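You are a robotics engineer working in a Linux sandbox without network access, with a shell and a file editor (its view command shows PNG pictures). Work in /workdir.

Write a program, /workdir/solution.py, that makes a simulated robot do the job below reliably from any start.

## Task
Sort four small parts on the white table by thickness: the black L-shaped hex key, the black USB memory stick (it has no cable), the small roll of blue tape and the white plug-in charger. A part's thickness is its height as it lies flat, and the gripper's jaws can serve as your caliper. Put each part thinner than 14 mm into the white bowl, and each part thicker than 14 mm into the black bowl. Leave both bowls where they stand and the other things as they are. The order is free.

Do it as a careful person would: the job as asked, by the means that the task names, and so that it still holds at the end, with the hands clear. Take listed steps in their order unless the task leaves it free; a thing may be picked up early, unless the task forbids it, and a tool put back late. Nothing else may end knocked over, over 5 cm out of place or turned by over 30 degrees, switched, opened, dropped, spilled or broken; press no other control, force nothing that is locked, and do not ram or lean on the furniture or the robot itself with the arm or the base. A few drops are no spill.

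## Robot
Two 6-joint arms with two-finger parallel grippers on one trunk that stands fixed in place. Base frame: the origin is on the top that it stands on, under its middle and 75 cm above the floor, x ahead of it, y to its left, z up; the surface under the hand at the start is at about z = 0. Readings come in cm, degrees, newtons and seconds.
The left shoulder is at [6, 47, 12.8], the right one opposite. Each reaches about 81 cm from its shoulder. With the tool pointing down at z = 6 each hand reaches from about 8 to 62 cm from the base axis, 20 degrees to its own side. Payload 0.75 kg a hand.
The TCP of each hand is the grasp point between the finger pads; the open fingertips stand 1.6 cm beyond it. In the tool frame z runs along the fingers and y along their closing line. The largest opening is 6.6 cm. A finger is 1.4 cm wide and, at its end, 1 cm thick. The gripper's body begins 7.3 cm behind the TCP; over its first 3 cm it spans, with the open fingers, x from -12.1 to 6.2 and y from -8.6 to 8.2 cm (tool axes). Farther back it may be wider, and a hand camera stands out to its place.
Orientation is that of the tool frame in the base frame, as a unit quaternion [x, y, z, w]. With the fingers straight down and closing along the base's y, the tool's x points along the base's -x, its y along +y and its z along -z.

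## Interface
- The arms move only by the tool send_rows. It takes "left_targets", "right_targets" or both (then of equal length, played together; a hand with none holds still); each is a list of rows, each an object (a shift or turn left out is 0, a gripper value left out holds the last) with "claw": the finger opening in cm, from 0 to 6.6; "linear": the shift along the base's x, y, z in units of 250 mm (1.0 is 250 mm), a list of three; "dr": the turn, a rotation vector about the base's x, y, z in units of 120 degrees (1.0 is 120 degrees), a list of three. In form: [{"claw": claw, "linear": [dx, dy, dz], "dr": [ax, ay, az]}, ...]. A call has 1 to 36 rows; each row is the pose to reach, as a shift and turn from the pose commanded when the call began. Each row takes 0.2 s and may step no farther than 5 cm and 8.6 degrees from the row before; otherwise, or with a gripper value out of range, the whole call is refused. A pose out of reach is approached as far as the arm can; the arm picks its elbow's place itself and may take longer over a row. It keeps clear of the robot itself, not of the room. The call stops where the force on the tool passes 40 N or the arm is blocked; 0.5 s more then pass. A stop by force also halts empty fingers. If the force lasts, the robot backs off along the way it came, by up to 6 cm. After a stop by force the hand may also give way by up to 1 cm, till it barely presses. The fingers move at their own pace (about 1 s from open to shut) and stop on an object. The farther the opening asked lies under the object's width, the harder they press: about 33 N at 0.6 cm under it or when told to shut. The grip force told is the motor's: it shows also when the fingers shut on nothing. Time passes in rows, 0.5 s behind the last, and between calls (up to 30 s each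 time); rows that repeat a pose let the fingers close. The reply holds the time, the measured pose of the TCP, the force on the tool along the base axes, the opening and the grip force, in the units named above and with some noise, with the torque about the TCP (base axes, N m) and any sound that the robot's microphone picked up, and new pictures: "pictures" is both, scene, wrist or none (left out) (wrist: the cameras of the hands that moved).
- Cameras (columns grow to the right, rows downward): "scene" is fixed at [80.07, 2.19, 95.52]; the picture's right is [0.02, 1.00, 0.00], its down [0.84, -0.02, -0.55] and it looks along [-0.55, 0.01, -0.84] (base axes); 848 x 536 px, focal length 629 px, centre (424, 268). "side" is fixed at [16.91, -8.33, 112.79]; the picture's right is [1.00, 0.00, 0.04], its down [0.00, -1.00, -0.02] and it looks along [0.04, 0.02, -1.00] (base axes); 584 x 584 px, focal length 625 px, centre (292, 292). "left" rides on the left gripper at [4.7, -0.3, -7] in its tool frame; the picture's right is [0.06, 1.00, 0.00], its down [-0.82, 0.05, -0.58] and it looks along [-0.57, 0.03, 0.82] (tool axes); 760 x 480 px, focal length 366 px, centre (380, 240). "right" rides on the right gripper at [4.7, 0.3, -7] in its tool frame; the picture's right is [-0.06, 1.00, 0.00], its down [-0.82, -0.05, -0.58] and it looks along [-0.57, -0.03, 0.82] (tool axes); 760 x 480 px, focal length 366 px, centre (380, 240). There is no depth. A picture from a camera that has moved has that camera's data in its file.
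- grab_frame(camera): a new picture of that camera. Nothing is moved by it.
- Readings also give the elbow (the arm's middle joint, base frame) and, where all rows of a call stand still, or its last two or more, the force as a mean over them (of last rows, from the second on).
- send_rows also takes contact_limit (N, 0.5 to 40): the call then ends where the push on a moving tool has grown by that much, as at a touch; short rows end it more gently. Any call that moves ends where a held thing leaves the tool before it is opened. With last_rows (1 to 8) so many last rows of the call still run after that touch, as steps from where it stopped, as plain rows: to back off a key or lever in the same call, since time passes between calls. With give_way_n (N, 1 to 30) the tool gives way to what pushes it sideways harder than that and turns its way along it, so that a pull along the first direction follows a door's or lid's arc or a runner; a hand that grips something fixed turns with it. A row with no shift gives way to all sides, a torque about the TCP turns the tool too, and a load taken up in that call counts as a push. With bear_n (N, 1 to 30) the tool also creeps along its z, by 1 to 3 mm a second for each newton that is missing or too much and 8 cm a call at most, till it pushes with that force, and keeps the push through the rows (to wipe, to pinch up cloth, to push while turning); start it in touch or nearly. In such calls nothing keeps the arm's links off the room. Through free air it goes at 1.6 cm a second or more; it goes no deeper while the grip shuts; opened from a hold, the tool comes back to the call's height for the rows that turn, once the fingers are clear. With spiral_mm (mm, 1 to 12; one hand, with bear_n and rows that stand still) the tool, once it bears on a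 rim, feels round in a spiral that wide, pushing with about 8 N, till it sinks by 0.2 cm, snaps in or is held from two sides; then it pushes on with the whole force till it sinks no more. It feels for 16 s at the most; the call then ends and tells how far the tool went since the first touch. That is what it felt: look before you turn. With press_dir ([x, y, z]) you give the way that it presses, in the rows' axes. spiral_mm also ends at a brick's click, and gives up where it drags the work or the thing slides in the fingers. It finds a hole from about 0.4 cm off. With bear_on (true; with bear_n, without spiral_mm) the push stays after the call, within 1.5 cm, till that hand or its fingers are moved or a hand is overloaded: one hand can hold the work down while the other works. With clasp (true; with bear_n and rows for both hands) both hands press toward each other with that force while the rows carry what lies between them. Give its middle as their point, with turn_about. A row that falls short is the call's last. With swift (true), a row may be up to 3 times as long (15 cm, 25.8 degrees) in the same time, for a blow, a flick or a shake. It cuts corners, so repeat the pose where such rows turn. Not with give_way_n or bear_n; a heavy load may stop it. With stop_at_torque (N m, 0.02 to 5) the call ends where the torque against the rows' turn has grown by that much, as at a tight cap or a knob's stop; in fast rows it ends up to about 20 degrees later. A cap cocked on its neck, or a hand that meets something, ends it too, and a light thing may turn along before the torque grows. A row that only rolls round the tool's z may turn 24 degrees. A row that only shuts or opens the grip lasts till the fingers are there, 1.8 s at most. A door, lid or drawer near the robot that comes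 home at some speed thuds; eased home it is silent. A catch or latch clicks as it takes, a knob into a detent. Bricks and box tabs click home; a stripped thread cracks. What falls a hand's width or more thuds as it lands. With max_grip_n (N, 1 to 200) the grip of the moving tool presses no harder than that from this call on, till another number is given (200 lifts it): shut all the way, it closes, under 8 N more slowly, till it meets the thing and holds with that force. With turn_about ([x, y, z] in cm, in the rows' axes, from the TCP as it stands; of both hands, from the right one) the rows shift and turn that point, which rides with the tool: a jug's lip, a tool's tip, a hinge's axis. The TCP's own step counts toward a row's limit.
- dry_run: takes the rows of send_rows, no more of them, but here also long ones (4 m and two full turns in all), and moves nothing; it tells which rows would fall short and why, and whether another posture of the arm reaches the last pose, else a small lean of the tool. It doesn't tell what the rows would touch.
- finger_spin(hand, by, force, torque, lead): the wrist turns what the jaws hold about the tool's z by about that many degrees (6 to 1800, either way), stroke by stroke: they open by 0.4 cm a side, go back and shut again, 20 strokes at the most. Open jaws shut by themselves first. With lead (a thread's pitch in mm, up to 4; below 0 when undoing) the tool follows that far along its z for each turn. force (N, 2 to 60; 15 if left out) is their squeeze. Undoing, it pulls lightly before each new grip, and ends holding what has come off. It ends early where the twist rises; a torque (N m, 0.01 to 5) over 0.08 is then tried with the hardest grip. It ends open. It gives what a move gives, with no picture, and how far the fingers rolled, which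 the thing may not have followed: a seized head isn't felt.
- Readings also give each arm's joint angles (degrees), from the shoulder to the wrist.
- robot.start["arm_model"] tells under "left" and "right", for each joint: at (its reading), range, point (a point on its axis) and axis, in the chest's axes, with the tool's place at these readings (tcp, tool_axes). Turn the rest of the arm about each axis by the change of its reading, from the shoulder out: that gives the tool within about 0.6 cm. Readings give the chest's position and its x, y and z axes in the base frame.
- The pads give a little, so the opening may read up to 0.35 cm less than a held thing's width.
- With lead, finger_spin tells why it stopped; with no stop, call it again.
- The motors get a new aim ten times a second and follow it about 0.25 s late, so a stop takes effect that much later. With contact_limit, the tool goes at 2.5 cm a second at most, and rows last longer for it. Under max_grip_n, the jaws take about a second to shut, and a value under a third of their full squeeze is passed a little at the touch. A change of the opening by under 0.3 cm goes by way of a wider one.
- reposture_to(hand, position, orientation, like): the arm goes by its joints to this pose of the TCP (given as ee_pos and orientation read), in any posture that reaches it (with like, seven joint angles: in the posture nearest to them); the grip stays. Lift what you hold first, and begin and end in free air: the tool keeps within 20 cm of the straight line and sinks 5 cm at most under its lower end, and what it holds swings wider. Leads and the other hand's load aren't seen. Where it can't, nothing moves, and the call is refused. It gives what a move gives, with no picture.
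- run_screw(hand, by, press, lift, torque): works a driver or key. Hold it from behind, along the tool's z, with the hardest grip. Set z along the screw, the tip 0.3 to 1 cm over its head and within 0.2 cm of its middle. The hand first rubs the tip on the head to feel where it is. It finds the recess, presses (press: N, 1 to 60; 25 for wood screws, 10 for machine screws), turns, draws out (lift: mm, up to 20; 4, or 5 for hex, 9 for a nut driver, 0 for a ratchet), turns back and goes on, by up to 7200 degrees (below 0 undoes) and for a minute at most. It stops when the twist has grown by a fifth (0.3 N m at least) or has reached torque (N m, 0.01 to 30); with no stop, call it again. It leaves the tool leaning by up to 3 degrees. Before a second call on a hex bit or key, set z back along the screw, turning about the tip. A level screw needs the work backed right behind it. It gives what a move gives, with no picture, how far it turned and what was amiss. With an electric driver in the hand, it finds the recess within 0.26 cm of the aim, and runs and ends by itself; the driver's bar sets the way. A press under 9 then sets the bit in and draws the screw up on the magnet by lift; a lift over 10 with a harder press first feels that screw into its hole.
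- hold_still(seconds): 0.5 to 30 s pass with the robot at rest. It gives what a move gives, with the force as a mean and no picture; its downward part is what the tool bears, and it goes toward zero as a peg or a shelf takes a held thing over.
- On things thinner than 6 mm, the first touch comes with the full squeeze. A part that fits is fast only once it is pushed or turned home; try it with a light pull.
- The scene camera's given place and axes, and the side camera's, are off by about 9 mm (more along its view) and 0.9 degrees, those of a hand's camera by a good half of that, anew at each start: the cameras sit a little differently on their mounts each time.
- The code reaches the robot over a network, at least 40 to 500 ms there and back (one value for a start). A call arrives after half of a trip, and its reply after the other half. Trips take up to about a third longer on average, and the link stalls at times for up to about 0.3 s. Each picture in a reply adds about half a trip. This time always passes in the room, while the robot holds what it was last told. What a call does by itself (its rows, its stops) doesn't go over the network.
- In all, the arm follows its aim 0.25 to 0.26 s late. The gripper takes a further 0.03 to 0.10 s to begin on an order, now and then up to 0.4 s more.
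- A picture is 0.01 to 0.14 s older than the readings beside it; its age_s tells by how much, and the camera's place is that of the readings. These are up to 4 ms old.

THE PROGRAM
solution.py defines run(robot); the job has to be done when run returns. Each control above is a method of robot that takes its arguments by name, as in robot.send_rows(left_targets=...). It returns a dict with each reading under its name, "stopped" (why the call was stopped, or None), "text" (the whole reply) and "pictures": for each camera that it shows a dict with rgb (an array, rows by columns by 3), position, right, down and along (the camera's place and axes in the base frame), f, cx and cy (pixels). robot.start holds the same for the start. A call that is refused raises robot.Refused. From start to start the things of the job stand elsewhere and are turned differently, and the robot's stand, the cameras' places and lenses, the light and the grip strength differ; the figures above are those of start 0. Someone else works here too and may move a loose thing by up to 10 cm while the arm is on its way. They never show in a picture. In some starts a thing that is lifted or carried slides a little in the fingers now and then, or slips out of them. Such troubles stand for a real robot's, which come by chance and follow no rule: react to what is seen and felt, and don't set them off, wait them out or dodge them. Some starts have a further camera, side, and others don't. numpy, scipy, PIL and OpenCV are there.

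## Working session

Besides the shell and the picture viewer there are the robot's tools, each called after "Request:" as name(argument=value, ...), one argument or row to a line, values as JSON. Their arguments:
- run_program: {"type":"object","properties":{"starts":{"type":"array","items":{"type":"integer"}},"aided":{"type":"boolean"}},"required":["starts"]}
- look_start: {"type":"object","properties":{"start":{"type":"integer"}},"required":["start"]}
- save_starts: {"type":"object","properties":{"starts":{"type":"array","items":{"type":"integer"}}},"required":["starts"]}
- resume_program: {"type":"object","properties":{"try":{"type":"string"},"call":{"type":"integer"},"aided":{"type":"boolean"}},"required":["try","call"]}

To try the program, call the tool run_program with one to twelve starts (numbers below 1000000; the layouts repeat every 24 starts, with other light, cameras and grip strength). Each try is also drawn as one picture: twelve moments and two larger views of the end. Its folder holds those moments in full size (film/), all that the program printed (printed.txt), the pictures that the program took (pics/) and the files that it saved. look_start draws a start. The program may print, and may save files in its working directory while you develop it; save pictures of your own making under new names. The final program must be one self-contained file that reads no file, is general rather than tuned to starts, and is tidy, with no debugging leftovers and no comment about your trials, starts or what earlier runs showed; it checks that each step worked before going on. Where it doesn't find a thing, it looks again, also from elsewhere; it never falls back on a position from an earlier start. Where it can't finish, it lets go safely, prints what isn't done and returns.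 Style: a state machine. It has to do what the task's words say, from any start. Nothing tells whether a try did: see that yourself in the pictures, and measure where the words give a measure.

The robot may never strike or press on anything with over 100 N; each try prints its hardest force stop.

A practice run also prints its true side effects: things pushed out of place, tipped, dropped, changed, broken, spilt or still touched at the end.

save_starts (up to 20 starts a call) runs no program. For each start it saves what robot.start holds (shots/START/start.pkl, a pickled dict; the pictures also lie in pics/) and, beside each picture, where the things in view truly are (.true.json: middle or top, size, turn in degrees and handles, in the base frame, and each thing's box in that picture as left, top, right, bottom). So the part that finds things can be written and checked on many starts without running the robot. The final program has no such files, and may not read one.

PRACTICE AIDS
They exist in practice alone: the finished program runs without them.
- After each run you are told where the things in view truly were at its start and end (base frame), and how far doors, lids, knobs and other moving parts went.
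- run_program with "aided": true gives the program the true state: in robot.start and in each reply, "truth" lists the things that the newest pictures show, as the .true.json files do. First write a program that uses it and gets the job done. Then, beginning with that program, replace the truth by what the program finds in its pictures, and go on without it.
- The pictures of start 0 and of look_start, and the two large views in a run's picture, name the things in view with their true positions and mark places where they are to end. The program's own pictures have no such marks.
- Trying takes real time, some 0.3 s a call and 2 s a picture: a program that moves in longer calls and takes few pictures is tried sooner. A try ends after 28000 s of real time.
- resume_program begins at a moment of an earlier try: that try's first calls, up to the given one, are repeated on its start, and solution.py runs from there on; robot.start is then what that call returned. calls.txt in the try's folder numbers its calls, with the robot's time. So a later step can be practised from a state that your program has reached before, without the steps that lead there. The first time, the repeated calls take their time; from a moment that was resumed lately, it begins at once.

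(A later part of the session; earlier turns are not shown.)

Request:
run_program(
  starts=[1023,152,177,150,128,118,122,147,168,104,126,129],
  aided=true,
)

```text
start 1023: the program ran to its end; ended at 330 s after 232 calls; force stops 0; side effects: none; picture: runs/041_start1023/film.png
truly, at the start (base frame, cm): usb stick middle [9.3, -11.8, 0.5], turned 120.0 degrees; cereal bowl middle [32.6, -14.0, 3.4], turned 0.0 degrees; usb charger middle [8.9, 20.0, 1.2], turned -94.0 degrees; takeout bowl middle [32.4, 8.4, 3.5], turned 45.0 degrees; insulating tape middle [10.7, 0.9, 1.0], turned -14.0 degrees; hex key middle [19.7, -17.7, 0.3], turned -121.0 degrees; onion middle [47.6, -20.0, 3.9], turned 10.0 degrees; banana middle [44.5, 24.2, 1.6]; marker pen middle [26.6, -38.0, 0.9], turned 0.0 degrees; paper cup middle [61.6, -18.0, 5.6], turned 0.0 degrees; chilli middle [40.9, 32.8, 0.9], turned 0.0 degrees; dinner plate middle [54.6, -40.0, 1.3], turned 0.0 degrees; raisin bagel middle [41.0, 44.3, 1.9]
truly, at the end (base frame, cm): usb stick middle [32.0, -13.9, 1.3], turned -125.0 degrees; cereal bowl middle [32.6, -14.0, 3.4], turned 0.0 degrees; usb charger middle [32.5, 7.5, 1.6], turned -59.0 degrees; takeout bowl middle [32.4, 8.4, 3.5], turned 45.0 degrees; insulating tape middle [32.5, 8.4, 3.8], turned -39.0 degrees; hex key middle [33.6, -14.7, 2.8], turned -122.0 degrees; potato middle [29.9, 55.9, 2.6], turned 70.0 degrees; marker pen middle [26.6, -38.0, 0.9], turned 0.0 degrees; raisin bagel middle [41.0, 44.3, 1.9]; chilli middle [40.9, 32.8, 0.9], turned 0.0 degrees; wide usb plug middle [24.6, 68.8, 0.3], turned -140.0 degrees; dinner plate middle [54.6, -40.0, 1.3], turned 0.0 degrees; banana middle [44.5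, 24.2, 1.6]; onion middle [47.6, -20.0, 3.9], turned 10.0 degrees
charger: 24 mm thick, for the black bowl
tape: 19 mm thick, for the black bowl
USB stick: 8 mm thick, for the white bowl
hex key: 5 mm thick, for the white bowl
all four parts are sorted
cpu 35 pics 38

start 152: the program ran to its end; ended at 262 s after 219 calls; force stops 0; side effects: none; picture: runs/041_start152/film.png
truly, at the start (base frame, cm): usb stick middle [12.3, -14.6, 0.5], turned -167.0 degrees; cereal bowl middle [37.8, -15.2, 3.4], turned -178.0 degrees; usb charger middle [21.2, 6.3, 1.2], turned -76.0 degrees; takeout bowl middle [38.8, 8.6, 3.5], turned 2.0 degrees; insulating tape middle [12.2, -6.3, 1.0], turned -10.0 degrees; hex key middle [25.8, -35.1, 0.3], turned 169.0 degrees; marker pen middle [32.0, -41.5, 0.9], turned 0.0 degrees; onion middle [53.0, -23.5, 3.9], turned 10.0 degrees; banana middle [44.5, 24.2, 1.6]; chilli middle [40.9, 32.8, 0.9], turned 0.0 degrees; paper cup middle [67.0, -21.5, 5.6], turned 0.0 degrees; dinner plate middle [60.0, -43.5, 1.3], turned 0.0 degrees
truly, at the end (base frame, cm): usb stick middle [37.4, -15.3, 1.3], turned -130.0 degrees; cereal bowl middle [37.8, -15.2, 3.4], turned -178.0 degrees; usb charger middle [39.7, 8.4, 1.6], turned -49.0 degrees; takeout bowl middle [38.8, 8.6, 3.5], turned 3.0 degrees; insulating tape middle [39.6, 9.2, 3.8], turned -6.0 degrees; hex key middle [38.7, -15.3, 2.6], turned -127.0 degrees; marker pen middle [32.0, -41.5, 0.9], turned 0.0 degrees; potato middle [29.9, 55.9, 2.6], turned 70.0 degrees; raisin bagel middle [41.0, 44.3, 1.9]; chilli middle [40.9, 32.8, 0.9], turned 0.0 degrees; banana middle [44.5, 24.2, 1.6]; dinner plate middle [60.0, -43.5, 1.3], turned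 0.0 degrees; onion middle [53.0, -23.5, 3.9], turned 10.0 degrees
charger: 23 mm thick, for the black bowl
tape: 18 mm thick, for the black bowl
USB stick: 9 mm thick, for the white bowl
hex key: 5 mm thick, for the white bowl
all four parts are sorted
cpu 24 pics 36

start 177: the program ran to its end; ended at 304 s after 227 calls; force stops 0; side effects: none; picture: runs/041_start177/film.png
truly, at the start (base frame, cm): usb stick middle [18.1, -25.0, 0.5], turned -77.0 degrees; cereal bowl middle [38.1, -17.1, 3.4], turned 85.0 degrees; usb charger middle [19.8, 4.8, 1.2], turned -162.0 degrees; takeout bowl middle [39.2, 8.4, 3.5], turned -72.0 degrees; insulating tape middle [17.0, -2.4, 1.0], turned 177.0 degrees; hex key middle [26.9, -33.9, 0.3], turned -153.0 degrees; marker pen middle [32.0, -42.5, 0.9], turned 0.0 degrees; onion middle [53.0, -24.5, 3.9], turned 10.0 degrees; dinner plate middle [60.0, -44.5, 1.3], turned 0.0 degrees; banana middle [44.5, 24.2, 1.6]; paper cup middle [67.0, -22.5, 5.6], turned 0.0 degrees; chilli middle [40.9, 32.8, 0.9], turned 0.0 degrees
truly, at the end (base frame, cm): usb stick middle [37.7, -17.3, 1.3], turned -134.0 degrees; cereal bowl middle [38.1, -17.1, 3.4], turned 85.0 degrees; usb charger middle [40.0, 8.1, 1.6], turned -54.0 degrees; takeout bowl middle [39.2, 8.4, 3.5], turned -72.0 degrees; insulating tape middle [37.1, 10.2, 3.0], turned -154.0 degrees; hex key middle [39.2, -17.6, 2.9], turned -116.0 degrees; marker pen middle [32.0, -42.5, 0.9], turned 0.0 degrees; potato middle [29.9, 55.9, 2.6], turned 70.0 degrees; raisin bagel middle [41.0, 44.3, 1.9]; chilli middle [40.9, 32.8, 0.9], turned 0.0 degrees; banana middle [44.5, 24.2, 1.6]; dinner plate middle [60.0, -44.5, 1.3], turned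 0.0 degrees; onion middle [53.0, -24.5, 3.9], turned 10.0 degrees
charger: 24 mm thick, for the black bowl
tape: 18 mm thick, for the black bowl
USB stick: 9 mm thick, for the white bowl
hex key: 5 mm thick, for the white bowl
all four parts are sorted
cpu 23 pics 35

start 150: the program ran to its end; ended at 271 s after 219 calls; force stops 0; side effects: none; picture: runs/041_start150/film.png
truly, at the start (base frame, cm): usb stick middle [22.4, -8.5, 0.5], turned -151.0 degrees; cereal bowl middle [40.8, -18.5, 3.4], turned 0.0 degrees; usb charger middle [18.0, 15.3, 1.2], turned 169.0 degrees; takeout bowl middle [52.0, 8.6, 3.5], turned -20.0 degrees; insulating tape middle [31.9, -0.2, 1.0], turned 118.0 degrees; hex key middle [13.6, -18.2, 0.3], turned 11.0 degrees; banana middle [44.5, 24.2, 1.6]; chilli middle [40.9, 32.8, 0.9], turned 0.0 degrees; marker pen middle [35.1, -38.0, 0.9], turned 0.0 degrees; onion middle [56.1, -20.0, 3.9], turned 10.0 degrees; raisin bagel middle [41.0, 44.3, 1.9]; paper cup middle [70.1, -18.0, 5.6], turned 0.0 degrees
truly, at the end (base frame, cm): usb stick middle [40.6, -18.8, 1.3], turned -139.0 degrees; cereal bowl middle [40.8, -18.5, 3.4], turned 0.0 degrees; usb charger middle [50.8, 10.0, 1.6], turned 144.0 degrees; takeout bowl middle [52.0, 8.6, 3.5], turned -21.0 degrees; insulating tape middle [51.2, 9.5, 3.8], turned 158.0 degrees; hex key middle [39.7, -17.7, 2.8], turned 49.0 degrees; potato middle [29.9, 55.9, 2.6], turned 70.0 degrees; raisin bagel middle [41.0, 44.3, 1.9]; marker pen middle [35.1, -38.0, 0.9], turned 0.0 degrees; chilli middle [40.9, 32.8, 0.9], turned 0.0 degrees; wide usb plug middle [24.6, 68.8, 0.3], turned -140.0 degrees; banana middle [44.5, 24.2, 1.6]; dinner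 plate middle [63.1, -40.0, 1.3], turned 0.0 degrees
charger: 22 mm thick, for the black bowl
tape: 18 mm thick, for the black bowl
USB stick: 9 mm thick, for the white bowl
hex key: 5 mm thick, for the white bowl
all four parts are sorted
cpu 29 pics 35

start 128: the program ran to its end; ended at 261 s after 227 calls; force stops 0; side effects: none; picture: runs/041_start128/film.png
truly, at the start (base frame, cm): usb stick middle [12.3, -14.6, 0.5], turned -167.0 degrees; cereal bowl middle [37.8, -15.2, 3.4], turned -178.0 degrees; usb charger middle [21.2, 6.3, 1.2], turned -76.0 degrees; takeout bowl middle [38.8, 8.6, 3.5], turned 2.0 degrees; insulating tape middle [12.2, -6.3, 1.0], turned -10.0 degrees; hex key middle [25.8, -35.1, 0.3], turned 169.0 degrees; banana middle [44.5, 24.2, 1.6]; marker pen middle [32.0, -41.5, 0.9], turned 0.0 degrees; onion middle [53.0, -23.5, 3.9], turned 10.0 degrees; chilli middle [40.9, 32.8, 0.9], turned 0.0 degrees
truly, at the end (base frame, cm): usb stick middle [37.9, -15.0, 1.3], turned -132.0 degrees; cereal bowl middle [37.8, -15.2, 3.4], turned -178.0 degrees; usb charger middle [39.8, 8.8, 1.6], turned -50.0 degrees; takeout bowl middle [38.8, 8.6, 3.5], turned 2.0 degrees; insulating tape middle [39.2, 9.4, 3.8], turned -6.0 degrees; hex key middle [38.5, -15.1, 2.6], turned -129.0 degrees; marker pen middle [32.0, -41.5, 0.9], turned 0.0 degrees; raisin bagel middle [41.0, 44.3, 1.9]; chilli middle [40.9, 32.8, 0.9], turned 0.0 degrees; banana middle [44.5, 24.2, 1.6]; dinner plate middle [60.0, -43.5, 1.3], turned 0.0 degrees; onion middle [53.0, -23.5, 3.9], turned 10.0 degrees
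charger: 23 mm thick, for the black bowl
tape: 18 mm thick, for the black bowl
USB stick: 8 mm thick, for the white bowl
hex key: 4 mm thick, for the white bowl
all four parts are sorted
cpu 24 pics 39

start 118: the program ran to its end; ended at 419 s after 397 calls; force stops 0; side effects: none; picture: runs/041_start118/film.png
truly, at the start (base frame, cm): usb stick middle [8.8, -20.9, 0.5], turned 41.0 degrees; cereal bowl middle [35.0, -20.1, 3.4], turned 178.0 degrees; usb charger middle [19.5, 3.8, 1.2], turned -90.0 degrees; takeout bowl middle [42.5, 1.0, 3.5], turned 17.0 degrees; insulating tape middle [12.4, -4.9, 1.0], turned -134.0 degrees; hex key middle [15.9, -36.1, 0.3], turned 86.0 degrees; raisin bagel middle [41.0, 39.3, 1.9]; potato middle [29.9, 50.9, 2.6], turned 70.0 degrees; marker pen middle [28.0, -43.0, 0.9], turned 0.0 degrees; onion middle [49.0, -25.0, 3.9], turned 10.0 degrees; dinner plate middle [56.0, -45.0, 1.3], turned 0.0 degrees; chilli middle [40.9, 27.8, 0.9], turned 0.0 degrees; wide usb plug middle [24.6, 63.8, 0.3], turned -140.0 degrees; paper cup middle [63.0, -23.0, 5.6], turned 0.0 degrees; banana middle [44.5, 19.2, 1.6]; long usb cable middle [53.8, 72.0, 0.2]
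truly, at the end (base frame, cm): usb stick middle [34.9, -20.6, 1.3], turned -140.0 degrees; cereal bowl middle [35.0, -20.1, 3.4], turned 178.0 degrees; usb charger middle [43.1, 0.4, 1.6], turned -49.0 degrees; takeout bowl middle [42.5, 1.0, 3.5], turned 17.0 degrees; insulating tape middle [42.7, 1.1, 3.8], turned -113.0 degrees; hex key middle [34.4, -20.0, 2.6], turned 42.0 degrees; potato middle [29.9, 50.9, 2.6], turned 70.0 degrees; marker pen middle [28.0, -43.0, 0.9], turned 0.0 degrees; raisin bagel middle [41.0, 39.3, 1.9]; wide usb plug middle [24.6, 63.8, 0.3], turned -140.0 degrees; chilli middle [40.9, 27.8, 0.9], turned 0.0 degrees; dinner plate middle [56.0, -45.0, 1.3], turned 0.0 degrees; onion middle [49.0, -25.0, 3.9], turned 10.0 degrees; banana middle [44.5, 19.2, 1.6]; long usb cable middle [53.8, 72.0, 0.2]
charger: 23 mm thick, for the black bowl
tape: 19 mm thick, for the black bowl
approach: the USB stick is no longer in sight
USB stick: 8 mm thick, for the white bowl
carry: the white bowl was not found
carry: the white bowl was not found
carry: the white bowl was not found
hex key: 5 mm thick, for the white bowl
carry: a move ended early: stopped in row 1 (right hand): the held thing left the tool; the commanded pose is now the measured one
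all four parts are sorted
cpu 38 pics 62

start 122: the program ran to its end; ended at 273 s after 222 calls; force stops 0; side effects: none; picture: runs/041_start122/film.png
truly, at the start (base frame, cm): usb stick middle [11.8, -1.9, 0.5], turned 73.0 degrees; cereal bowl middle [24.9, -14.2, 3.4], turned 73.0 degrees; usb charger middle [13.5, 18.6, 1.2], turned -159.0 degrees; takeout bowl middle [40.2, 8.3, 3.5], turned -3.0 degrees; insulating tape middle [10.5, 7.3, 1.0], turned -120.0 degrees; hex key middle [10.5, -19.4, 0.3], turned -91.0 degrees; onion middle [49.2, -20.0, 3.9], turned 10.0 degrees; banana middle [44.5, 24.2, 1.6]; chilli middle [40.9, 32.8, 0.9], turned 0.0 degrees; paper cup middle [63.2, -18.0, 5.6], turned 0.0 degrees; marker pen middle [28.2, -38.0, 0.9], turned 0.0 degrees; raisin bagel middle [41.0, 44.3, 1.9]; dinner plate middle [56.2, -40.0, 1.3], turned 0.0 degrees
truly, at the end (base frame, cm): usb stick middle [24.3, -13.8, 1.3], turned 59.0 degrees; cereal bowl middle [24.9, -14.2, 3.4], turned 73.0 degrees; usb charger middle [41.1, 7.8, 1.6], turned -48.0 degrees; takeout bowl middle [40.2, 8.3, 3.5], turned -3.0 degrees; insulating tape middle [40.2, 8.3, 3.8], turned -79.0 degrees; hex key middle [26.5, -14.0, 2.8], turned -99.0 degrees; potato middle [29.9, 55.9, 2.6], turned 70.0 degrees; marker pen middle [28.2, -38.0, 0.9], turned 0.0 degrees; raisin bagel middle [41.0, 44.3, 1.9]; chilli middle [40.9, 32.8, 0.9], turned 0.0 degrees; wide usb plug middle [24.6, 68.8, 0.3], turned -140.0 degrees; banana middle [44.5, 24.2, 1.6]; dinner plate middle [56.2, -40.0, 1.3], turned 0.0 degrees; onion middle [49.2, -20.0, 3.9], turned 10.0 degrees
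charger: 24 mm thick, for the black bowl
tape: 19 mm thick, for the black bowl
USB stick: 9 mm thick, for the white bowl
hex key: 5 mm thick, for the white bowl
all four parts are sorted
cpu 29 pics 35

start 147: the program ran to its end; ended at 320 s after 232 calls; force stops 0; side effects: none; picture: runs/041_start147/film.png
truly, at the start (base frame, cm): usb stick middle [12.4, -19.0, 0.5], turned 71.0 degrees; cereal bowl middle [34.2, -29.0, 3.4], turned 59.0 degrees; usb charger middle [13.3, 5.2, 1.2], turned 19.0 degrees; takeout bowl middle [43.0, 7.8, 3.5], turned 14.0 degrees; insulating tape middle [24.2, 0.1, 1.0], turned -118.0 degrees; hex key middle [13.6, -27.7, 0.3], turned -150.0 degrees; potato middle [29.9, 55.9, 2.6], turned 70.0 degrees; marker pen middle [32.0, -41.6, 0.9], turned 0.0 degrees; raisin bagel middle [41.0, 44.3, 1.9]; chilli middle [40.9, 32.8, 0.9], turned 0.0 degrees; wide usb plug middle [24.6, 68.8, 0.3], turned -140.0 degrees; onion middle [53.0, -23.6, 3.9], turned 10.0 degrees; banana middle [44.5, 24.2, 1.6]; dinner plate middle [60.0, -43.6, 1.3], turned 0.0 degrees
truly, at the end (base frame, cm): usb stick middle [34.6, -28.8, 1.3], turned 32.0 degrees; cereal bowl middle [34.2, -29.0, 3.4], turned 59.0 degrees; usb charger middle [43.8, 7.8, 1.6], turned -48.0 degrees; takeout bowl middle [43.0, 7.8, 3.5], turned 14.0 degrees; insulating tape middle [43.3, 8.6, 3.8], turned -94.0 degrees; hex key middle [33.5, -28.0, 2.7], turned -137.0 degrees; potato middle [29.9, 55.9, 2.6], turned 70.0 degrees; marker pen middle [32.0, -41.6, 0.9], turned 0.0 degrees; raisin bagel middle [41.0, 44.3, 1.9]; chilli middle [40.9, 32.8, 0.9], turned 0.0 degrees; wide usb plug middle [24.6, 68.8, 0.3], turned -140.0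 degrees; banana middle [44.5, 24.2, 1.6]; dinner plate middle [60.0, -43.6, 1.3], turned 0.0 degrees; onion middle [53.0, -23.6, 3.9], turned 10.0 degrees
charger: 24 mm thick, for the black bowl
tape: 18 mm thick, for the black bowl
approach: the USB stick is no longer in sight
USB stick: 8 mm thick, for the white bowl
hex key: 4 mm thick, for the white bowl
all four parts are sorted
cpu 33 pics 39

start 168: the program ran to its end; ended at 286 s after 236 calls; force stops 0; side effects: none; picture: runs/041_start168/film.png
truly, at the start (base frame, cm): usb stick middle [12.7, -24.9, 0.5], turned -52.0 degrees; cereal bowl middle [32.3, -24.8, 3.4], turned -9.0 degrees; usb charger middle [22.4, -5.9, 1.2], turned -150.0 degrees; takeout bowl middle [46.2, -4.1, 3.5], turned 100.0 degrees; insulating tape middle [5.9, -12.7, 1.0], turned -40.0 degrees; hex key middle [17.6, -36.8, 0.3], turned -45.0 degrees; potato middle [29.9, 45.9, 2.6], turned 70.0 degrees; raisin bagel middle [41.0, 34.3, 1.9]; marker pen middle [25.7, -48.0, 0.9], turned 0.0 degrees; onion middle [46.7, -30.0, 3.9], turned 10.0 degrees; dinner plate middle [53.7, -50.0, 1.3], turned 0.0 degrees; wide usb plug middle [24.6, 58.8, 0.3], turned -140.0 degrees; chilli middle [40.9, 22.8, 0.9], turned 0.0 degrees; long usb cable middle [53.8, 67.0, 0.2]; paper cup middle [60.7, -28.0, 5.6], turned 0.0 degrees; cross screwdriver middle [31.0, 76.0, 1.5], turned 8.0 degrees
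truly, at the end (base frame, cm): usb stick middle [32.1, -24.9, 1.3], turned -132.0 degrees; cereal bowl middle [32.3, -24.8, 3.4], turned -9.0 degrees; usb charger middle [46.2, -3.0, 1.6], turned 50.0 degrees; takeout bowl middle [46.2, -4.1, 3.5], turned 100.0 degrees; insulating tape middle [45.4, -3.8, 3.8], turned -85.0 degrees; hex key middle [32.9, -23.4, 2.8], turned -38.0 degrees; potato middle [29.9, 45.9, 2.6], turned 70.0 degrees; marker pen middle [25.7, -48.0, 0.9], turned 0.0 degrees; wide usb plug middle [24.6, 58.8, 0.3], turned -140.0 degrees; raisin bagel middle [41.0, 34.3, 1.9]; onion middle [46.7, -30.0, 3.9], turned 10.0 degrees; dinner plate middle [53.7, -50.0, 1.3], turned 0.0 degrees; chilli middle [40.9, 22.8, 0.9], turned 0.0 degrees; cross screwdriver middle [31.0, 76.0, 1.5], turned 8.0 degrees; long usb cable middle [53.8, 67.0, 0.2]; paper cup middle [60.7, -28.0, 5.6], turned 0.0 degrees
approach: the charger is no longer in sight
charger: 23 mm thick, for the black bowl
tape: 19 mm thick, for the black bowl
USB stick: 9 mm thick, for the white bowl
hex key: 4 mm thick, for the white bowl
all four parts are sorted
cpu 36 pics 39

start 104: the program ran to its end; ended at 292 s after 219 calls; force stops 0; side effects: none; picture: runs/041_start104/film.png
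truly, at the start (base frame, cm): usb stick middle [12.3, -14.6, 0.5], turned -167.0 degrees; cereal bowl middle [37.8, -15.2, 3.4], turned -178.0 degrees; usb charger middle [21.2, 6.3, 1.2], turned -76.0 degrees; takeout bowl middle [38.8, 8.6, 3.5], turned 2.0 degrees; insulating tape middle [12.2, -6.3, 1.0], turned -10.0 degrees; hex key middle [25.8, -35.1, 0.3], turned 169.0 degrees; marker pen middle [32.0, -41.5, 0.9], turned 0.0 degrees; onion middle [53.0, -23.5, 3.9], turned 10.0 degrees; dinner plate middle [60.0, -43.5, 1.3], turned 0.0 degrees; banana middle [44.5, 24.2, 1.6]; paper cup middle [67.0, -21.5, 5.6], turned 0.0 degrees; chilli middle [40.9, 32.8, 0.9], turned 0.0 degrees
truly, at the end (base frame, cm): usb stick middle [37.8, -15.5, 1.3], turned -124.0 degrees; cereal bowl middle [37.8, -15.1, 3.4], turned -179.0 degrees; usb charger middle [40.5, 8.6, 1.6], turned -49.0 degrees; takeout bowl middle [38.8, 8.6, 3.5], turned 2.0 degrees; insulating tape middle [39.6, 9.1, 3.8], turned -5.0 degrees; hex key middle [36.9, -13.1, 3.2], turned -135.0 degrees; potato middle [29.9, 55.9, 2.6], turned 70.0 degrees; marker pen middle [32.0, -41.5, 0.9], turned 0.0 degrees; raisin bagel middle [41.0, 44.3, 1.9]; chilli middle [40.9, 32.8, 0.9], turned 0.0 degrees; banana middle [44.5, 24.2, 1.6]; dinner plate middle [60.0, -43.5, 1.3], turned 0.0 degrees; onion middle [53.0, -23.5, 3.9], turned 10.0 degrees
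charger: 23 mm thick, for the black bowl
tape: 18 mm thick, for the black bowl
USB stick: 8 mm thick, for the white bowl
hex key: 5 mm thick, for the white bowl
all four parts are sorted
cpu 31 pics 35

start 126: the program ran to its end; ended at 300 s after 214 calls; force stops 0; side effects: none; picture: runs/041_start126/film.png
truly, at the start (base frame, cm): usb stick middle [22.4, -8.5, 0.5], turned -151.0 degrees; cereal bowl middle [40.8, -18.5, 3.4], turned 0.0 degrees; usb charger middle [18.0, 15.3, 1.2], turned 169.0 degrees; takeout bowl middle [52.0, 8.6, 3.5], turned -20.0 degrees; insulating tape middle [31.9, -0.2, 1.0], turned 118.0 degrees; hex key middle [13.6, -18.2, 0.3], turned 11.0 degrees; marker pen middle [35.1, -38.0, 0.9], turned 0.0 degrees; banana middle [44.5, 24.2, 1.6]; onion middle [56.1, -20.0, 3.9], turned 10.0 degrees; chilli middle [40.9, 32.8, 0.9], turned 0.0 degrees; paper cup middle [70.1, -18.0, 5.6], turned 0.0 degrees
truly, at the end (base frame, cm): usb stick middle [40.4, -18.8, 1.3], turned -141.0 degrees; cereal bowl middle [40.8, -18.5, 3.4], turned 0.0 degrees; usb charger middle [50.7, 10.0, 1.6], turned 147.0 degrees; takeout bowl middle [52.0, 8.6, 3.5], turned -20.0 degrees; insulating tape middle [51.4, 10.0, 3.8], turned 151.0 degrees; hex key middle [40.6, -18.8, 3.2], turned 40.0 degrees; potato middle [29.9, 55.9, 2.6], turned 70.0 degrees; raisin bagel middle [41.0, 44.3, 1.9]; marker pen middle [35.1, -38.0, 0.9], turned 0.0 degrees; chilli middle [40.9, 32.8, 0.9], turned 0.0 degrees; wide usb plug middle [24.6, 68.8, 0.3], turned -140.0 degrees; banana middle [44.5, 24.2, 1.6]; dinner plate middle [63.1, -40.0, 1.3], turned 0.0 degrees; onion middle [56.1, -20.0, 3.9], turned 10.0 degrees
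charger: 23 mm thick, for the black bowl
tape: 19 mm thick, for the black bowl
USB stick: 9 mm thick, for the white bowl
hex key: 5 mm thick, for the white bowl
all four parts are sorted
cpu 27 pics 35

start 129: the program ran to its end; ended at 325 s after 224 calls; force stops 0; side effects: none; picture: runs/041_start129/film.png
truly, at the start (base frame, cm): usb stick middle [18.1, -25.0, 0.5], turned -77.0 degrees; cereal bowl middle [38.1, -17.1, 3.4], turned 85.0 degrees; usb charger middle [19.8, 4.8, 1.2], turned -162.0 degrees; takeout bowl middle [39.2, 8.4, 3.5], turned -72.0 degrees; insulating tape middle [17.0, -2.4, 1.0], turned 177.0 degrees; hex key middle [26.9, -33.9, 0.3], turned -153.0 degrees; marker pen middle [32.0, -42.5, 0.9], turned 0.0 degrees; onion middle [53.0, -24.5, 3.9], turned 10.0 degrees; dinner plate middle [60.0, -44.5, 1.3], turned 0.0 degrees; paper cup middle [67.0, -22.5, 5.6], turned 0.0 degrees; banana middle [44.5, 24.2, 1.6]; chilli middle [40.9, 32.8, 0.9], turned 0.0 degrees
truly, at the end (base frame, cm): usb stick middle [37.7, -17.2, 1.3], turned -134.0 degrees; cereal bowl middle [38.1, -17.1, 3.4], turned 85.0 degrees; usb charger middle [39.7, 8.7, 1.6], turned -54.0 degrees; takeout bowl middle [39.2, 8.4, 3.5], turned -72.0 degrees; insulating tape middle [39.3, 9.8, 3.8], turned -167.0 degrees; hex key middle [39.1, -18.0, 2.8], turned -121.0 degrees; marker pen middle [32.0, -42.5, 0.9], turned 0.0 degrees; raisin bagel middle [41.0, 44.3, 1.9]; chilli middle [40.9, 32.8, 0.9], turned 0.0 degrees; banana middle [44.5, 24.2, 1.6]; dinner plate middle [60.0, -44.5, 1.3], turned 0.0 degrees; onion middle [53.0, -24.5, 3.9], turned 10.0 degrees
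charger: 24 mm thick, for the black bowl
tape: 19 mm thick, for the black bowl
USB stick: 8 mm thick, for the white bowl
hex key: 5 mm thick, for the white bowl
all four parts are sorted
cpu 32 pics 35
```

```bash
cd /workdir; grep -v "^      #" runs/041_start118/trace.txt | sed -n '/FIND USB/,$p' | cut -c1-200; grep -n "SOUND" runs/041_*/trace.txt
```

```text
FIND USB stick #123 t144
    p20 wrist USB stick: [L0 1.00 s1.00 e[0.8, -0.3]] [L0 0.61 s1.00 e[1.9, 0.7]]
APPROACH USB stick #127 t154
    p21 track dark: [1.00 s1.00 d[-0.2, 0.1]]
    p22 track dark: [0.00 s1.00 d[-0.1, -0.8]]
    p22 wrist USB stick: [L0 0.87 s0.39 e[12.7, -5.2]] [L0 0.55 s0.44 e[1.8, 1.1]]
  SETBACK the USB stick is no longer in sight
RECOVER USB stick #132 t159
CHOOSE USB stick #134 t163
FIND USB stick #134 t163
    p23 wrist USB stick: [L0 1.00 s0.58 e[1.1, -0.4]] [L0 0.52 s1.00 e[-4.1, 21.9]]
    p24 wrist USB stick: [L0 1.00 s1.00 e[0.9, -0.3]] [L0 0.61 s1.00 e[1.8, 0.6]]
APPROACH USB stick #140 t168
    p25 track dark: [1.00 s1.00 d[-0.3, -0.1]]
    p26 track dark: [1.00 s1.00 d[-0.2, 0.2]]
    grasp right pt[0.0, 0.0] roll133 tilt(24, 0) gap4.1 cost1.1
FEEL_TOP USB stick #146 t177
    p27 track dark: [1.00 s1.00 d[-0.0, -0.1]]
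STRADDLE USB stick #163 t197
SEIZE USB stick #177 t212
CARRY USB stick #179 t215
    p30 fixed white bowl: [L0 0.98 s1.00 e[0.0, 0.4]] [L1 0.75 s1.00 e[-0.2, 0.4]]
    p30 fixed white bowl: [L0 0.92 s1.00 e[-0.1, 1.2]] [L1 0.71 s1.00 e[-0.7, 1.4]]
  SETBACK the white bowl was not found
RECOVER USB stick #200 t215
CARRY USB stick #202 t223
    p33 fixed white bowl: [L0 0.98 s1.00 e[0.0, 0.5]] [L1 0.75 s1.00 e[-0.2, 0.4]]
    p33 fixed white bowl: [L0 0.92 s1.00 e[-0.1, 1.2]] [L1 0.69 s1.00 e[-0.7, 1.4]]
  SETBACK the white bowl was not found
RECOVER USB stick #223 t223
CARRY USB stick #225 t230
    p36 fixed white bowl: [L0 0.98 s1.00 e[0.0, 0.5]] [L1 0.74 s1.00 e[-0.2, 0.4]]
    p36 fixed white bowl: [L0 0.93 s1.00 e[-0.1, 1.2]] [L1 0.71 s1.00 e[-0.7, 1.4]]
  SETBACK the white bowl was not found
RECOVER USB stick #246 t230
SET_DOWN USB stick #248 t236
SURVEY USB stick #272 t266
    p41 wrist white bowl: [L0 0.94 s0.81 e[0.2, -0.3]] [L1 0.93 s0.83 e[0.1, -0.4]]
    p41 wrist white bowl: [L0 0.99 s0.84 e[0.1, -0.5]] [L0 0.40 s0.88 e[-0.3, 1.8]]
    p42 wrist black bowl: [L0 0.99 s0.71 e[0.2, -0.5]] [L0 0.67 s0.60 e[0.3, -1.7]]
CHOOSE USB stick #281 t278
FIND USB stick #281 t278
    p43 wrist USB stick: [L0 1.00 s1.00 e[0.4, -0.4]] [L1 0.73 s1.00 e[0.7, -0.9]]
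    p43 wrist white bowl: 
    p43 wrist black bowl: 
APPROACH USB stick #284 t280
    p44 track dark: [1.00 s1.00 d[-0.1, 0.1]]
    p45 track dark: [1.00 s1.00 d[0.0, 0.1]]
    grasp right pt[0.0, 0.0] roll1 tilt(0, 0) gap4.1 cost0.0
STRADDLE USB stick #289 t286
SEIZE USB stick #302 t300
CARRY USB stick #304 t303
    p47 wrist white bowl: [L1 0.92 s0.54 e[0.0, -0.3]] [L0 0.85 s0.53 e[0.2, -0.2]]
    p47 wrist white bowl: [L0 0.99 s0.51 e[-0.1, -0.5]]
RELEASE USB stick #309 t308
CONFIRM USB stick #315 t318
    p48 wrist white bowl: [L1 0.87 s0.83 e[-0.0, -0.5]] [L0 0.74 s0.80 e[0.2, -0.3]]
    p48 wrist white bowl: [L0 0.97 s0.81 e[0.1, -0.6]]
    p48 inbowl dark 6.7
CHOOSE USB stick #318 t319
FIND hex key #318 t319
    p49 wrist hex key: [L0 1.00 s1.00 e[0.4, -0.7]] [L0 0.75 s1.00 e[-4.3, -5.3]]
    p49 wrist white bowl: [L0 0.88 s1.00 e[-0.5, -0.5]] [L0 0.88 s1.00 e[-0.5, -0.5]]
APPROACH hex key #321 t322
    p50 track dark: [1.00 s0.99 d[0.3, 0.3]]
    p51 track dark: [1.00 s0.76 d[0.0, 0.4]]
    grasp right pt[2.5, 0.0] roll39 tilt(-24, 0) gap2.8 cost0.3
STRADDLE hex key #327 t332
SEIZE hex key #344 t350
CARRY hex key #346 t353
  SETBACK a move ended early: stopped in row 1 (right hand): the held thing left the tool; the commanded pose is now the measured one
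RECOVER hex key #350 t357
CHOOSE hex key #353 t361
FIND hex key #353 t361
    p53 wrist hex key: [L0 1.00 s0.63 e[0.2, -1.0]] [L1 0.59 s0.69 e[-4.7, 3.0]]
    p54 wrist hex key: [L0 1.00 s1.00 e[0.5, -0.5]] [L1 0.54 s1.00 e[-4.2, 3.4]]
    p54 wrist white bowl: [L0 1.00 s0.41 e[0.2, 0.4]] [L1 0.86 s0.40 e[-0.1, -0.7]]
APPROACH hex key #359 t367
    p55 track dark: [1.00 s1.00 d[-0.1, 0.1]]
    p56 track dark: [1.00 s0.82 d[0.0, 0.1]]
    grasp right pt[1, 0] roll31 tilt(0, 0) gap2.8 cost0.3
STRADDLE hex key #364 t374
SEIZE hex key #377 t388
CARRY hex key #379 t391
    p58 wrist white bowl: [L1 0.94 s0.33 e[0.4, 0.0]] [L0 0.90 s0.32 e[0.3, -0.2]]
    p58 wrist white bowl: [L0 0.96 s0.32 e[0.3, -0.2]]
RELEASE hex key #384 t396
CONFIRM hex key #390 t405
    p59 wrist white bowl: [L1 0.98 s0.81 e[0.1, -0.4]] [L0 0.90 s0.78 e[0.2, -0.3]]
    p59 wrist white bowl: [L0 1.00 s0.79 e[0.1, -0.5]] [L0 0.45 s0.85 e[-1.8, 1.9]]
    p59 inbowl dark 13.5
CHOOSE hex key #393 t406
INSPECT hex key #393 t406
    p61 fixed USB stick: [L1 0.62 s1.00 e[-23.1, -17.4]] [L1 0.58 s1.00 e[-19.7, -20.7]]
    p61 fixed USB stick: [L1 0.58 s0.89 e[-0.3, 21.5]] [L1 0.56 s1.00 e[-31.5, -15.2]]
    p61 fixed charger: [L0 0.72 s1.00 e[-46.8, 38.6]] [L0 0.71 s1.00 e[-45.7, -39.8]]
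    p61 fixed charger: [L0 0.68 s0.79 e[-44.4, -56.1]] [L1 0.58 s1.00 e[-46.2, -56.5]]
    p61 fixed hex key: [L0 0.42 s1.00 e[-9.7, -20.7]] [L0 0.43 s0.51 e[0.8, 1.6]]
    p61 fixed hex key: [L1 0.74 s1.00 e[-22.2, -17.8]] [L0 0.62 s1.00 e[-29.6, -14.8]]
    p61 fixed tape: 
    p61 fixed tape: 
FINISH hex key #396 t410
```

View /workdir/runs/041_start118/film.png

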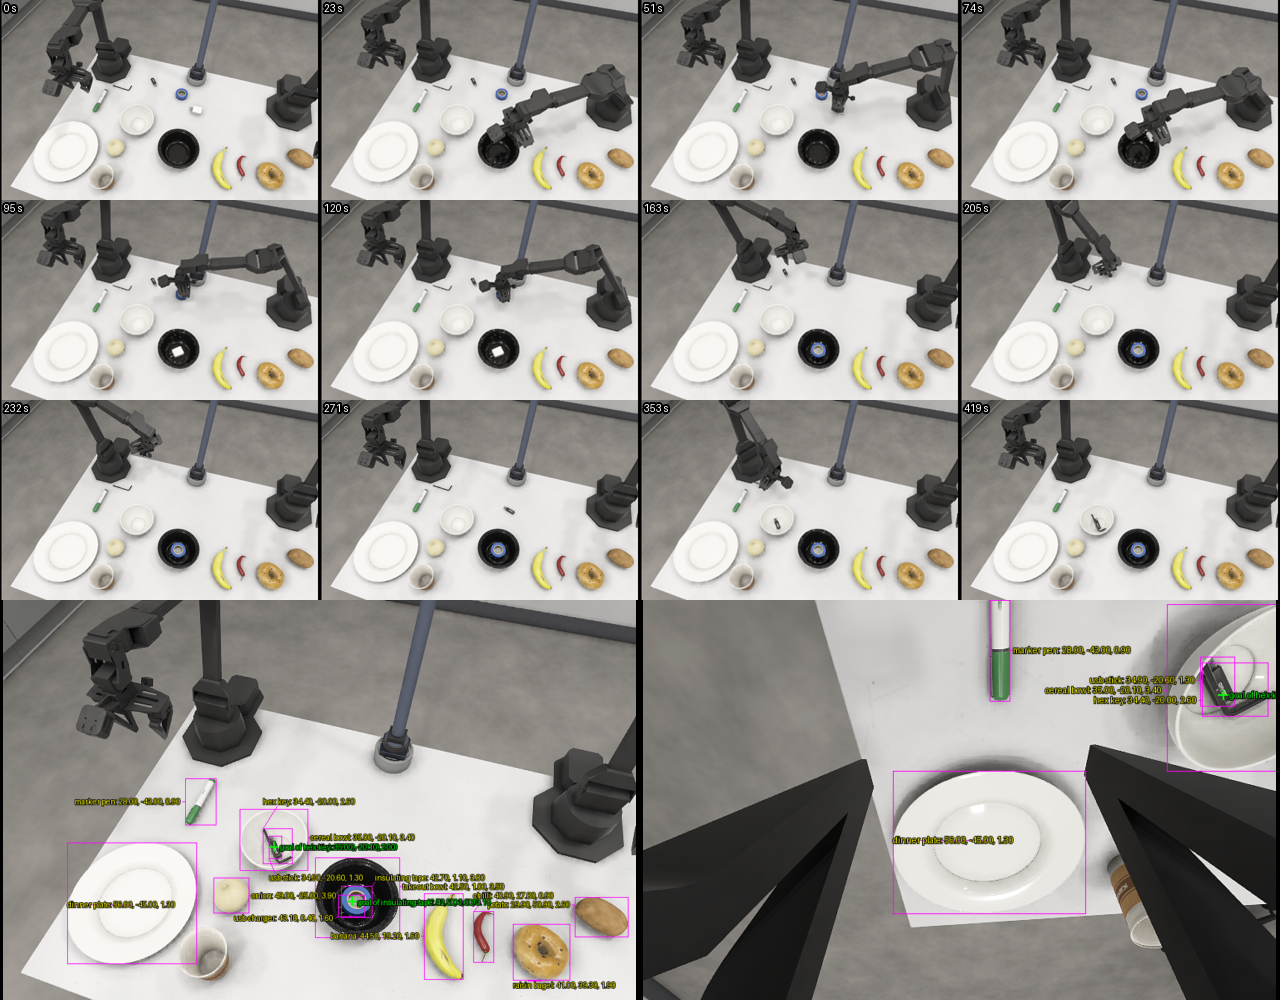

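```bash
cd /workdir && sed -n '/SEIZE USB stick #177/,/SURVEY USB stick/p' runs/041_start118/trace.txt | cut -c1-210 | uniq -c | head -120; echo; sed -n '/SEIZE hex key #344/,/CHOOSE hex key #353/p' runs/041_start118/trace.txt; grep -c "#dry" runs/*/trace.txt | grep -v ":0" | tr '\n' ' '
```

```text
      1 SEIZE USB stick #177 t212
      1       #178 t213 r [4.33, -27.83, 1.74] g1.68 F[-1.0, -3.0, 0.0] 
      1       #179 t215 r [4.24, -28.2, 4.66] g1.68 F[-0.0, -0.0, -10.0] 
      1 CARRY USB stick #179 t215
      1       #dry: right hand would fall short: row 16, 17 (row 16: joint 6 at its end (1 is at the shoulder); short by 1.3 cm and 182.0 degrees; another posture of the arm reache
      1       #dry: right hand would fall short: row 16, 17 (row 16: joint 6 at its end (1 is at the shoulder); short by 1.2 cm and 182.0 degrees; another posture of the arm reache
      1       #dry: right hand would fall short: row 16, 17 (row 16: joint 6 at its end (1 is at the shoulder); short by 1.2 cm and 177.0 degrees; another posture of the arm reache
      1       #dry: right hand would fall short: row 16 (row 16: joint 6 at its end (1 is at the shoulder); short by 1.6 cm and 188.0 degrees; another posture of the arm reaches th
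      1       #dry: right hand would fall short: row 16, 17 (row 16: joint 6 at its end (1 is at the shoulder); short by 1.1 cm and 177.0 degrees; another posture of the arm reache
      1       #dry: right hand would fall short: row 17 (row 17: joint 6 at its end (1 is at the shoulder); short by 1.5 cm and 189.0 degrees; another posture of the arm reaches th
      1       #dry: right hand would fall short: row 16, 17 (row 16: joint 6 at its end (1 is at the shoulder); short by 1.3 cm and 182.0 degrees; another posture of the arm reache
      1       #dry: right hand would fall short: row 16, 17 (row 16: joint 6 at its end (1 is at the shoulder); short by 1.2 cm and 182.0 degrees; another posture of the arm reache
      1       #dry: right hand would fall short: row 16, 17 (row 16: joint 6 at its end (1 is at the shoulder); short by 1.2 cm and 177.0 degrees; another posture of the arm reache
      1       #dry: right hand would fall short: row 16 (row 16: joint 6 at its end (1 is at the shoulder); short by 1.6 cm and 188.0 degrees; another posture of the arm reaches th
      1       #dry: right hand would fall short: row 16, 17 (row 16: joint 6 at its end (1 is at the shoulder); short by 1.1 cm and 177.0 degrees; another posture of the arm reache
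      1       #dry: right hand would fall short: row 17 (row 17: joint 6 at its end (1 is at the shoulder); short by 1.5 cm and 189.0 degrees; another posture of the arm reaches th
      1     p30 fixed white bowl: [L0 0.98 s1.00 e[0.0, 0.4]] [L1 0.75 s1.00 e[-0.2, 0.4]]
      1     p30 fixed white bowl: [L0 0.92 s1.00 e[-0.1, 1.2]] [L1 0.71 s1.00 e[-0.7, 1.4]]
      1       #dry: right hand would fall short: row 16, 17 (row 16: joint 6 at its end (1 is at the shoulder); short by 1.3 cm and 182.0 degrees; another posture of the arm reache
      1       #dry: right hand would fall short: row 16, 17 (row 16: joint 6 at its end (1 is at the shoulder); short by 1.2 cm and 182.0 degrees; another posture of the arm reache
      1       #dry: right hand would fall short: row 16, 17 (row 16: joint 6 at its end (1 is at the shoulder); short by 1.2 cm and 177.0 degrees; another posture of the arm reache
      1       #dry: right hand would fall short: row 16 (row 16: joint 6 at its end (1 is at the shoulder); short by 1.6 cm and 188.0 degrees; another posture of the arm reaches th
      1       #dry: right hand would fall short: row 16, 17 (row 16: joint 6 at its end (1 is at the shoulder); short by 1.1 cm and 177.0 degrees; another posture of the arm reache
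      1       #dry: right hand would fall short: row 16 (row 16: joint 6 at its end (1 is at the shoulder); short by 1.5 cm and 188.0 degrees; another posture of the arm reaches th
      1   SETBACK the white bowl was not found
      1 RECOVER USB stick #200 t215
      1       #201 t221 r [4.26, -28.03, 4.81] g1.68 F[-0.0, 2.0, -8.0] 
      1       #202 t223 r [4.34, -27.72, 15.83] g1.68 F[-1.0, 1.0, -8.0] 
      1 CARRY USB stick #202 t223
      1       #dry: right hand would fall short: row 16, 17 (row 16: joint 6 at its end (1 is at the shoulder); short by 1.3 cm and 182.0 degrees; another posture of the arm reache
      1       #dry: right hand would fall short: row 16, 17 (row 16: joint 6 at its end (1 is at the shoulder); short by 1.2 cm and 182.0 degrees; another posture of the arm reache
      1       #dry: right hand would fall short: row 16, 17 (row 16: joint 6 at its end (1 is at the shoulder); short by 1.2 cm and 177.0 degrees; another posture of the arm reache
      1       #dry: right hand would fall short: row 16 (row 16: joint 6 at its end (1 is at the shoulder); short by 1.6 cm and 188.0 degrees; another posture of the arm reaches th
      1       #dry: right hand would fall short: row 16, 17 (row 16: joint 6 at its end (1 is at the shoulder); short by 1.1 cm and 177.0 degrees; another posture of the arm reache
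      1       #dry: right hand would fall short: row 17 (row 17: joint 6 at its end (1 is at the shoulder); short by 1.5 cm and 189.0 degrees; another posture of the arm reaches th
      1       #dry: right hand would fall short: row 16, 17 (row 16: joint 6 at its end (1 is at the shoulder); short by 1.3 cm and 182.0 degrees; another posture of the arm reache
      1       #dry: right hand would fall short: row 16, 17 (row 16: joint 6 at its end (1 is at the shoulder); short by 1.2 cm and 182.0 degrees; another posture of the arm reache
      1       #dry: right hand would fall short: row 16, 17 (row 16: joint 6 at its end (1 is at the shoulder); short by 1.2 cm and 177.0 degrees; another posture of the arm reache
      1       #dry: right hand would fall short: row 16 (row 16: joint 6 at its end (1 is at the shoulder); short by 1.6 cm and 188.0 degrees; another posture of the arm reaches th
      1       #dry: right hand would fall short: row 16, 17 (row 16: joint 6 at its end (1 is at the shoulder); short by 1.1 cm and 177.0 degrees; another posture of the arm reache
      1       #dry: right hand would fall short: row 17 (row 17: joint 6 at its end (1 is at the shoulder); short by 1.5 cm and 189.0 degrees; another posture of the arm reaches th
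      1     p33 fixed white bowl: [L0 0.98 s1.00 e[0.0, 0.5]] [L1 0.75 s1.00 e[-0.2, 0.4]]
      1     p33 fixed white bowl: [L0 0.92 s1.00 e[-0.1, 1.2]] [L1 0.69 s1.00 e[-0.7, 1.4]]
      1       #dry: right hand would fall short: row 16, 17 (row 16: joint 6 at its end (1 is at the shoulder); short by 1.4 cm and 182.0 degrees; another posture of the arm reache
      1       #dry: right hand would fall short: row 16, 17 (row 16: joint 6 at its end (1 is at the shoulder); short by 1.3 cm and 182.0 degrees; another posture of the arm reache
      1       #dry: right hand would fall short: row 16, 17 (row 16: joint 6 at its end (1 is at the shoulder); short by 1.2 cm and 177.0 degrees; another posture of the arm reache
      1       #dry: right hand would fall short: row 16 (row 16: joint 6 at its end (1 is at the shoulder); short by 1.6 cm and 188.0 degrees; another posture of the arm reaches th
      1       #dry: right hand would fall short: row 16, 17 (row 16: joint 6 at its end (1 is at the shoulder); short by 1.1 cm and 177.0 degrees; another posture of the arm reache
      1       #dry: right hand would fall short: row 16 (row 16: joint 6 at its end (1 is at the shoulder); short by 1.6 cm and 188.0 degrees; another posture of the arm reaches th
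      1   SETBACK the white bowl was not found
      1 RECOVER USB stick #223 t223
      1       #224 t229 r [4.39, -27.62, 15.95] g1.68 F[-1.0, 3.0, -4.0] 
      1       #225 t230 r [4.39, -27.61, 15.97] g1.68 F[-0.0, 3.0, -5.0] 
      1 CARRY USB stick #225 t230
      1       #dry: right hand would fall short: row 16, 17 (row 16: joint 6 at its end (1 is at the shoulder); short by 1.3 cm and 182.0 degrees; another posture of the arm reache
      1       #dry: right hand would fall short: row 16, 17 (row 16: joint 6 at its end (1 is at the shoulder); short by 1.2 cm and 182.0 degrees; another posture of the arm reache
      1       #dry: right hand would fall short: row 16, 17 (row 16: joint 6 at its end (1 is at the shoulder); short by 1.2 cm and 177.0 degrees; another posture of the arm reache
      1       #dry: right hand would fall short: row 16 (row 16: joint 6 at its end (1 is at the shoulder); short by 1.6 cm and 188.0 degrees; another posture of the arm reaches th
      1       #dry: right hand would fall short: row 16, 17 (row 16: joint 6 at its end (1 is at the shoulder); short by 1.1 cm and 177.0 degrees; another posture of the arm reache
      1       #dry: right hand would fall short: row 17 (row 17: joint 6 at its end (1 is at the shoulder); short by 1.5 cm and 189.0 degrees; another posture of the arm reaches th
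      1       #dry: right hand would fall short: row 16, 17 (row 16: joint 6 at its end (1 is at the shoulder); short by 1.3 cm and 182.0 degrees; another posture of the arm reache
      1       #dry: right hand would fall short: row 16, 17 (row 16: joint 6 at its end (1 is at the shoulder); short by 1.2 cm and 182.0 degrees; another posture of the arm reache
      1       #dry: right hand would fall short: row 16, 17 (row 16: joint 6 at its end (1 is at the shoulder); short by 1.2 cm and 177.0 degrees; another posture of the arm reache
      1       #dry: right hand would fall short: row 16 (row 16: joint 6 at its end (1 is at the shoulder); short by 1.6 cm and 188.0 degrees; another posture of the arm reaches th
      1       #dry: right hand would fall short: row 16, 17 (row 16: joint 6 at its end (1 is at the shoulder); short by 1.1 cm and 177.0 degrees; another posture of the arm reache
      1       #dry: right hand would fall short: row 17 (row 17: joint 6 at its end (1 is at the shoulder); short by 1.5 cm and 189.0 degrees; another posture of the arm reaches th
      1     p36 fixed white bowl: [L0 0.98 s1.00 e[0.0, 0.5]] [L1 0.74 s1.00 e[-0.2, 0.4]]
      1     p36 fixed white bowl: [L0 0.93 s1.00 e[-0.1, 1.2]] [L1 0.71 s1.00 e[-0.7, 1.4]]
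      1       #dry: right hand would fall short: row 16, 17 (row 16: joint 6 at its end (1 is at the shoulder); short by 1.4 cm and 182.0 degrees; another posture of the arm reache
      1       #dry: right hand would fall short: row 16, 17 (row 16: joint 6 at its end (1 is at the shoulder); short by 1.3 cm and 182.0 degrees; another posture of the arm reache
      1       #dry: right hand would fall short: row 16, 17 (row 16: joint 6 at its end (1 is at the shoulder); short by 1.2 cm and 177.0 degrees; another posture of the arm reache
      1       #dry: right hand would fall short: row 16 (row 16: joint 6 at its end (1 is at the shoulder); short by 1.6 cm and 188.0 degrees; another posture of the arm reaches th
      1       #dry: right hand would fall short: row 16, 17 (row 16: joint 6 at its end (1 is at the shoulder); short by 1.1 cm and 177.0 degrees; another posture of the arm reache
      1       #dry: right hand would fall short: row 16 (row 16: joint 6 at its end (1 is at the shoulder); short by 1.6 cm and 188.0 degrees; another posture of the arm reaches th
      1   SETBACK the white bowl was not found
      1 RECOVER USB stick #246 t230
      1       #247 t235 r [4.42, -27.59, 16.05] g1.68 F[0.0, 3.0, -3.0] 
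      1       #248 t236 r [4.42, -27.59, 16.06] g1.68 F[0.0, 3.0, -2.0] 
      1 SET_DOWN USB stick #248 t236
      1       #252 t242 r [14.31, -6.81, 15.92] g1.68 F[-3.0, -12.0, -4.0] 
      1       #253 t245 r [19.66, -1.35, 4.96] g1.68 F[1.0, 3.0, 6.0] 
      1       #254 t246 r [19.66, -1.33, 3.78] g1.68 F[-4.0, -12.0, 2.0] 
      1       #255 t247 r [19.91, -0.43, 3.83] g1.68 F[-3.0, -13.0, -0.0] 
      1       #256 t248 r [19.96, -0.38, 3.16] g1.68 F[-4.0, -12.0, 3.0] 
      1       #257 t249 r [19.9, -0.12, 2.3] g1.68 F[-4.0, -11.0, 3.0] 
      1       #258 t250 r [19.95, 0.03, 2.07] g1.68 F[-4.0, -12.0, 2.0] 
      1       #259 t251 r [20.0, 0.15, 1.95] g1.68 F[-3.0, -7.0, 4.0] 
      1       #260 t252 r [20.02, 0.24, 1.73] g1.68 F[-1.0, -5.0, 4.0] 
      1       #261 t253 r [20.05, 0.31, 1.62] g1.68 F[-2.0, -8.0, 5.0] 
      1       #262 t254 r [20.06, 0.44, 1.6] g1.68 F[-1.0, -3.0, 7.0] 
      1       #263 t255 r [20.13, 0.57, 1.61] g1.68 F[-1.0, -4.0, 11.0] 
      1       #264 t256 r [20.17, 0.72, 1.59] g1.68 F[-1.0, -1.0, 12.0] 
      1       #265 t257 r [20.22, 0.87, 1.55] g1.68 F[-1.0, -4.0, 15.0] 
      1       #266 t258 r [20.22, 0.89, 1.55] g1.68 F[-1.0, -6.0, 12.0] 
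      1       #267 t259 r [20.22, 0.89, 1.55] g1.68 F[-1.0, -5.0, 10.0] 
      1       #268 t260 r [20.22, 0.87, 1.55] g1.68 F[-0.0, -3.0, 8.0] 
      1       #269 t262 r [20.21, 0.84, 1.55] g1.68 F[1.0, -0.0, 8.0] 
      1       #270 t262 r [20.16, 0.8, 1.55] g1.68 F[1.0, 2.0, 5.0] 
      1       #271 t264 r [19.38, 0.96, 1.57] g3.61 F[-2.0, 9.0, 7.0] 
      1       #272 t266 r [20.07, 0.4, 14.11] g3.68 F[-0.0, 0.0, -8.0] 
      1 SURVEY USB stick #272 t266

SEIZE hex key #344 t350
      #345 t351 r [18.01, -33.14, 1.87] g0.51 F[1.0, 2.0, 1.0] 
      #346 t353 r [17.88, -33.51, 4.91] g0.51 F[-0.0, 3.0, -9.0] 
CARRY hex key #346 t353
      #349 t356 r [18.1, -33.25, 17.15] g0.00 F[-0.0, 1.0, -8.0] 
      #350 t357 r [18.32, -33.13, 17.28] g0.00 F[4.0, 4.0, 4.0] stopped in row 1 (right hand): the held thing left the tool; the commanded pose is now the measured one
  SETBACK a move ended early: stopped in row 1 (right hand): the held thing left the tool; the commanded pose is now the measured one
RECOVER hex key #350 t357
      #351 t358 r [18.27, -33.11, 17.26] g0.00 F[3.0, 3.0, 2.0] 
      #352 t360 r [18.27, -33.11, 17.26] g2.41 F[0.0, -1.0, 1.0] 
      #353 t361 r [18.27, -33.11, 17.25] g2.41 F[-1.0, -0.0, 0.0] 
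CHOOSE hex key #353 t361
runs/019_start19/trace.txt:15 runs/019_start20/trace.txt:8 runs/019_start3/trace.txt:7 runs/022_start0/trace.txt:2 runs/022_start20/trace.txt:1 runs/022_start3/trace.txt:22 runs/027_start118/trace.txt:1 runs/027_start120/trace.txt:1 runs/027_start122/trace.txt:1 runs/028_start118/trace.txt:1 runs/028_start120/trace.txt:3 runs/028_start122/trace.txt:1 runs/029_start122/trace.txt:2 runs/029_start123/trace.txt:2 runs/029_start125/trace.txt:1 runs/030_start122/trace.txt:1 runs/030_start129/trace.txt:1 runs/033_start141/trace.txt:54 runs/033_start143/trace.txt:151 runs/033_start147/trace.txt:6 runs/034_start141/trace.txt:405 runs/034_start144/trace.txt:12 runs/034_start147/trace.txt:353 runs/038_start179/trace.txt:4 runs/041_start118/trace.txt:54 
```

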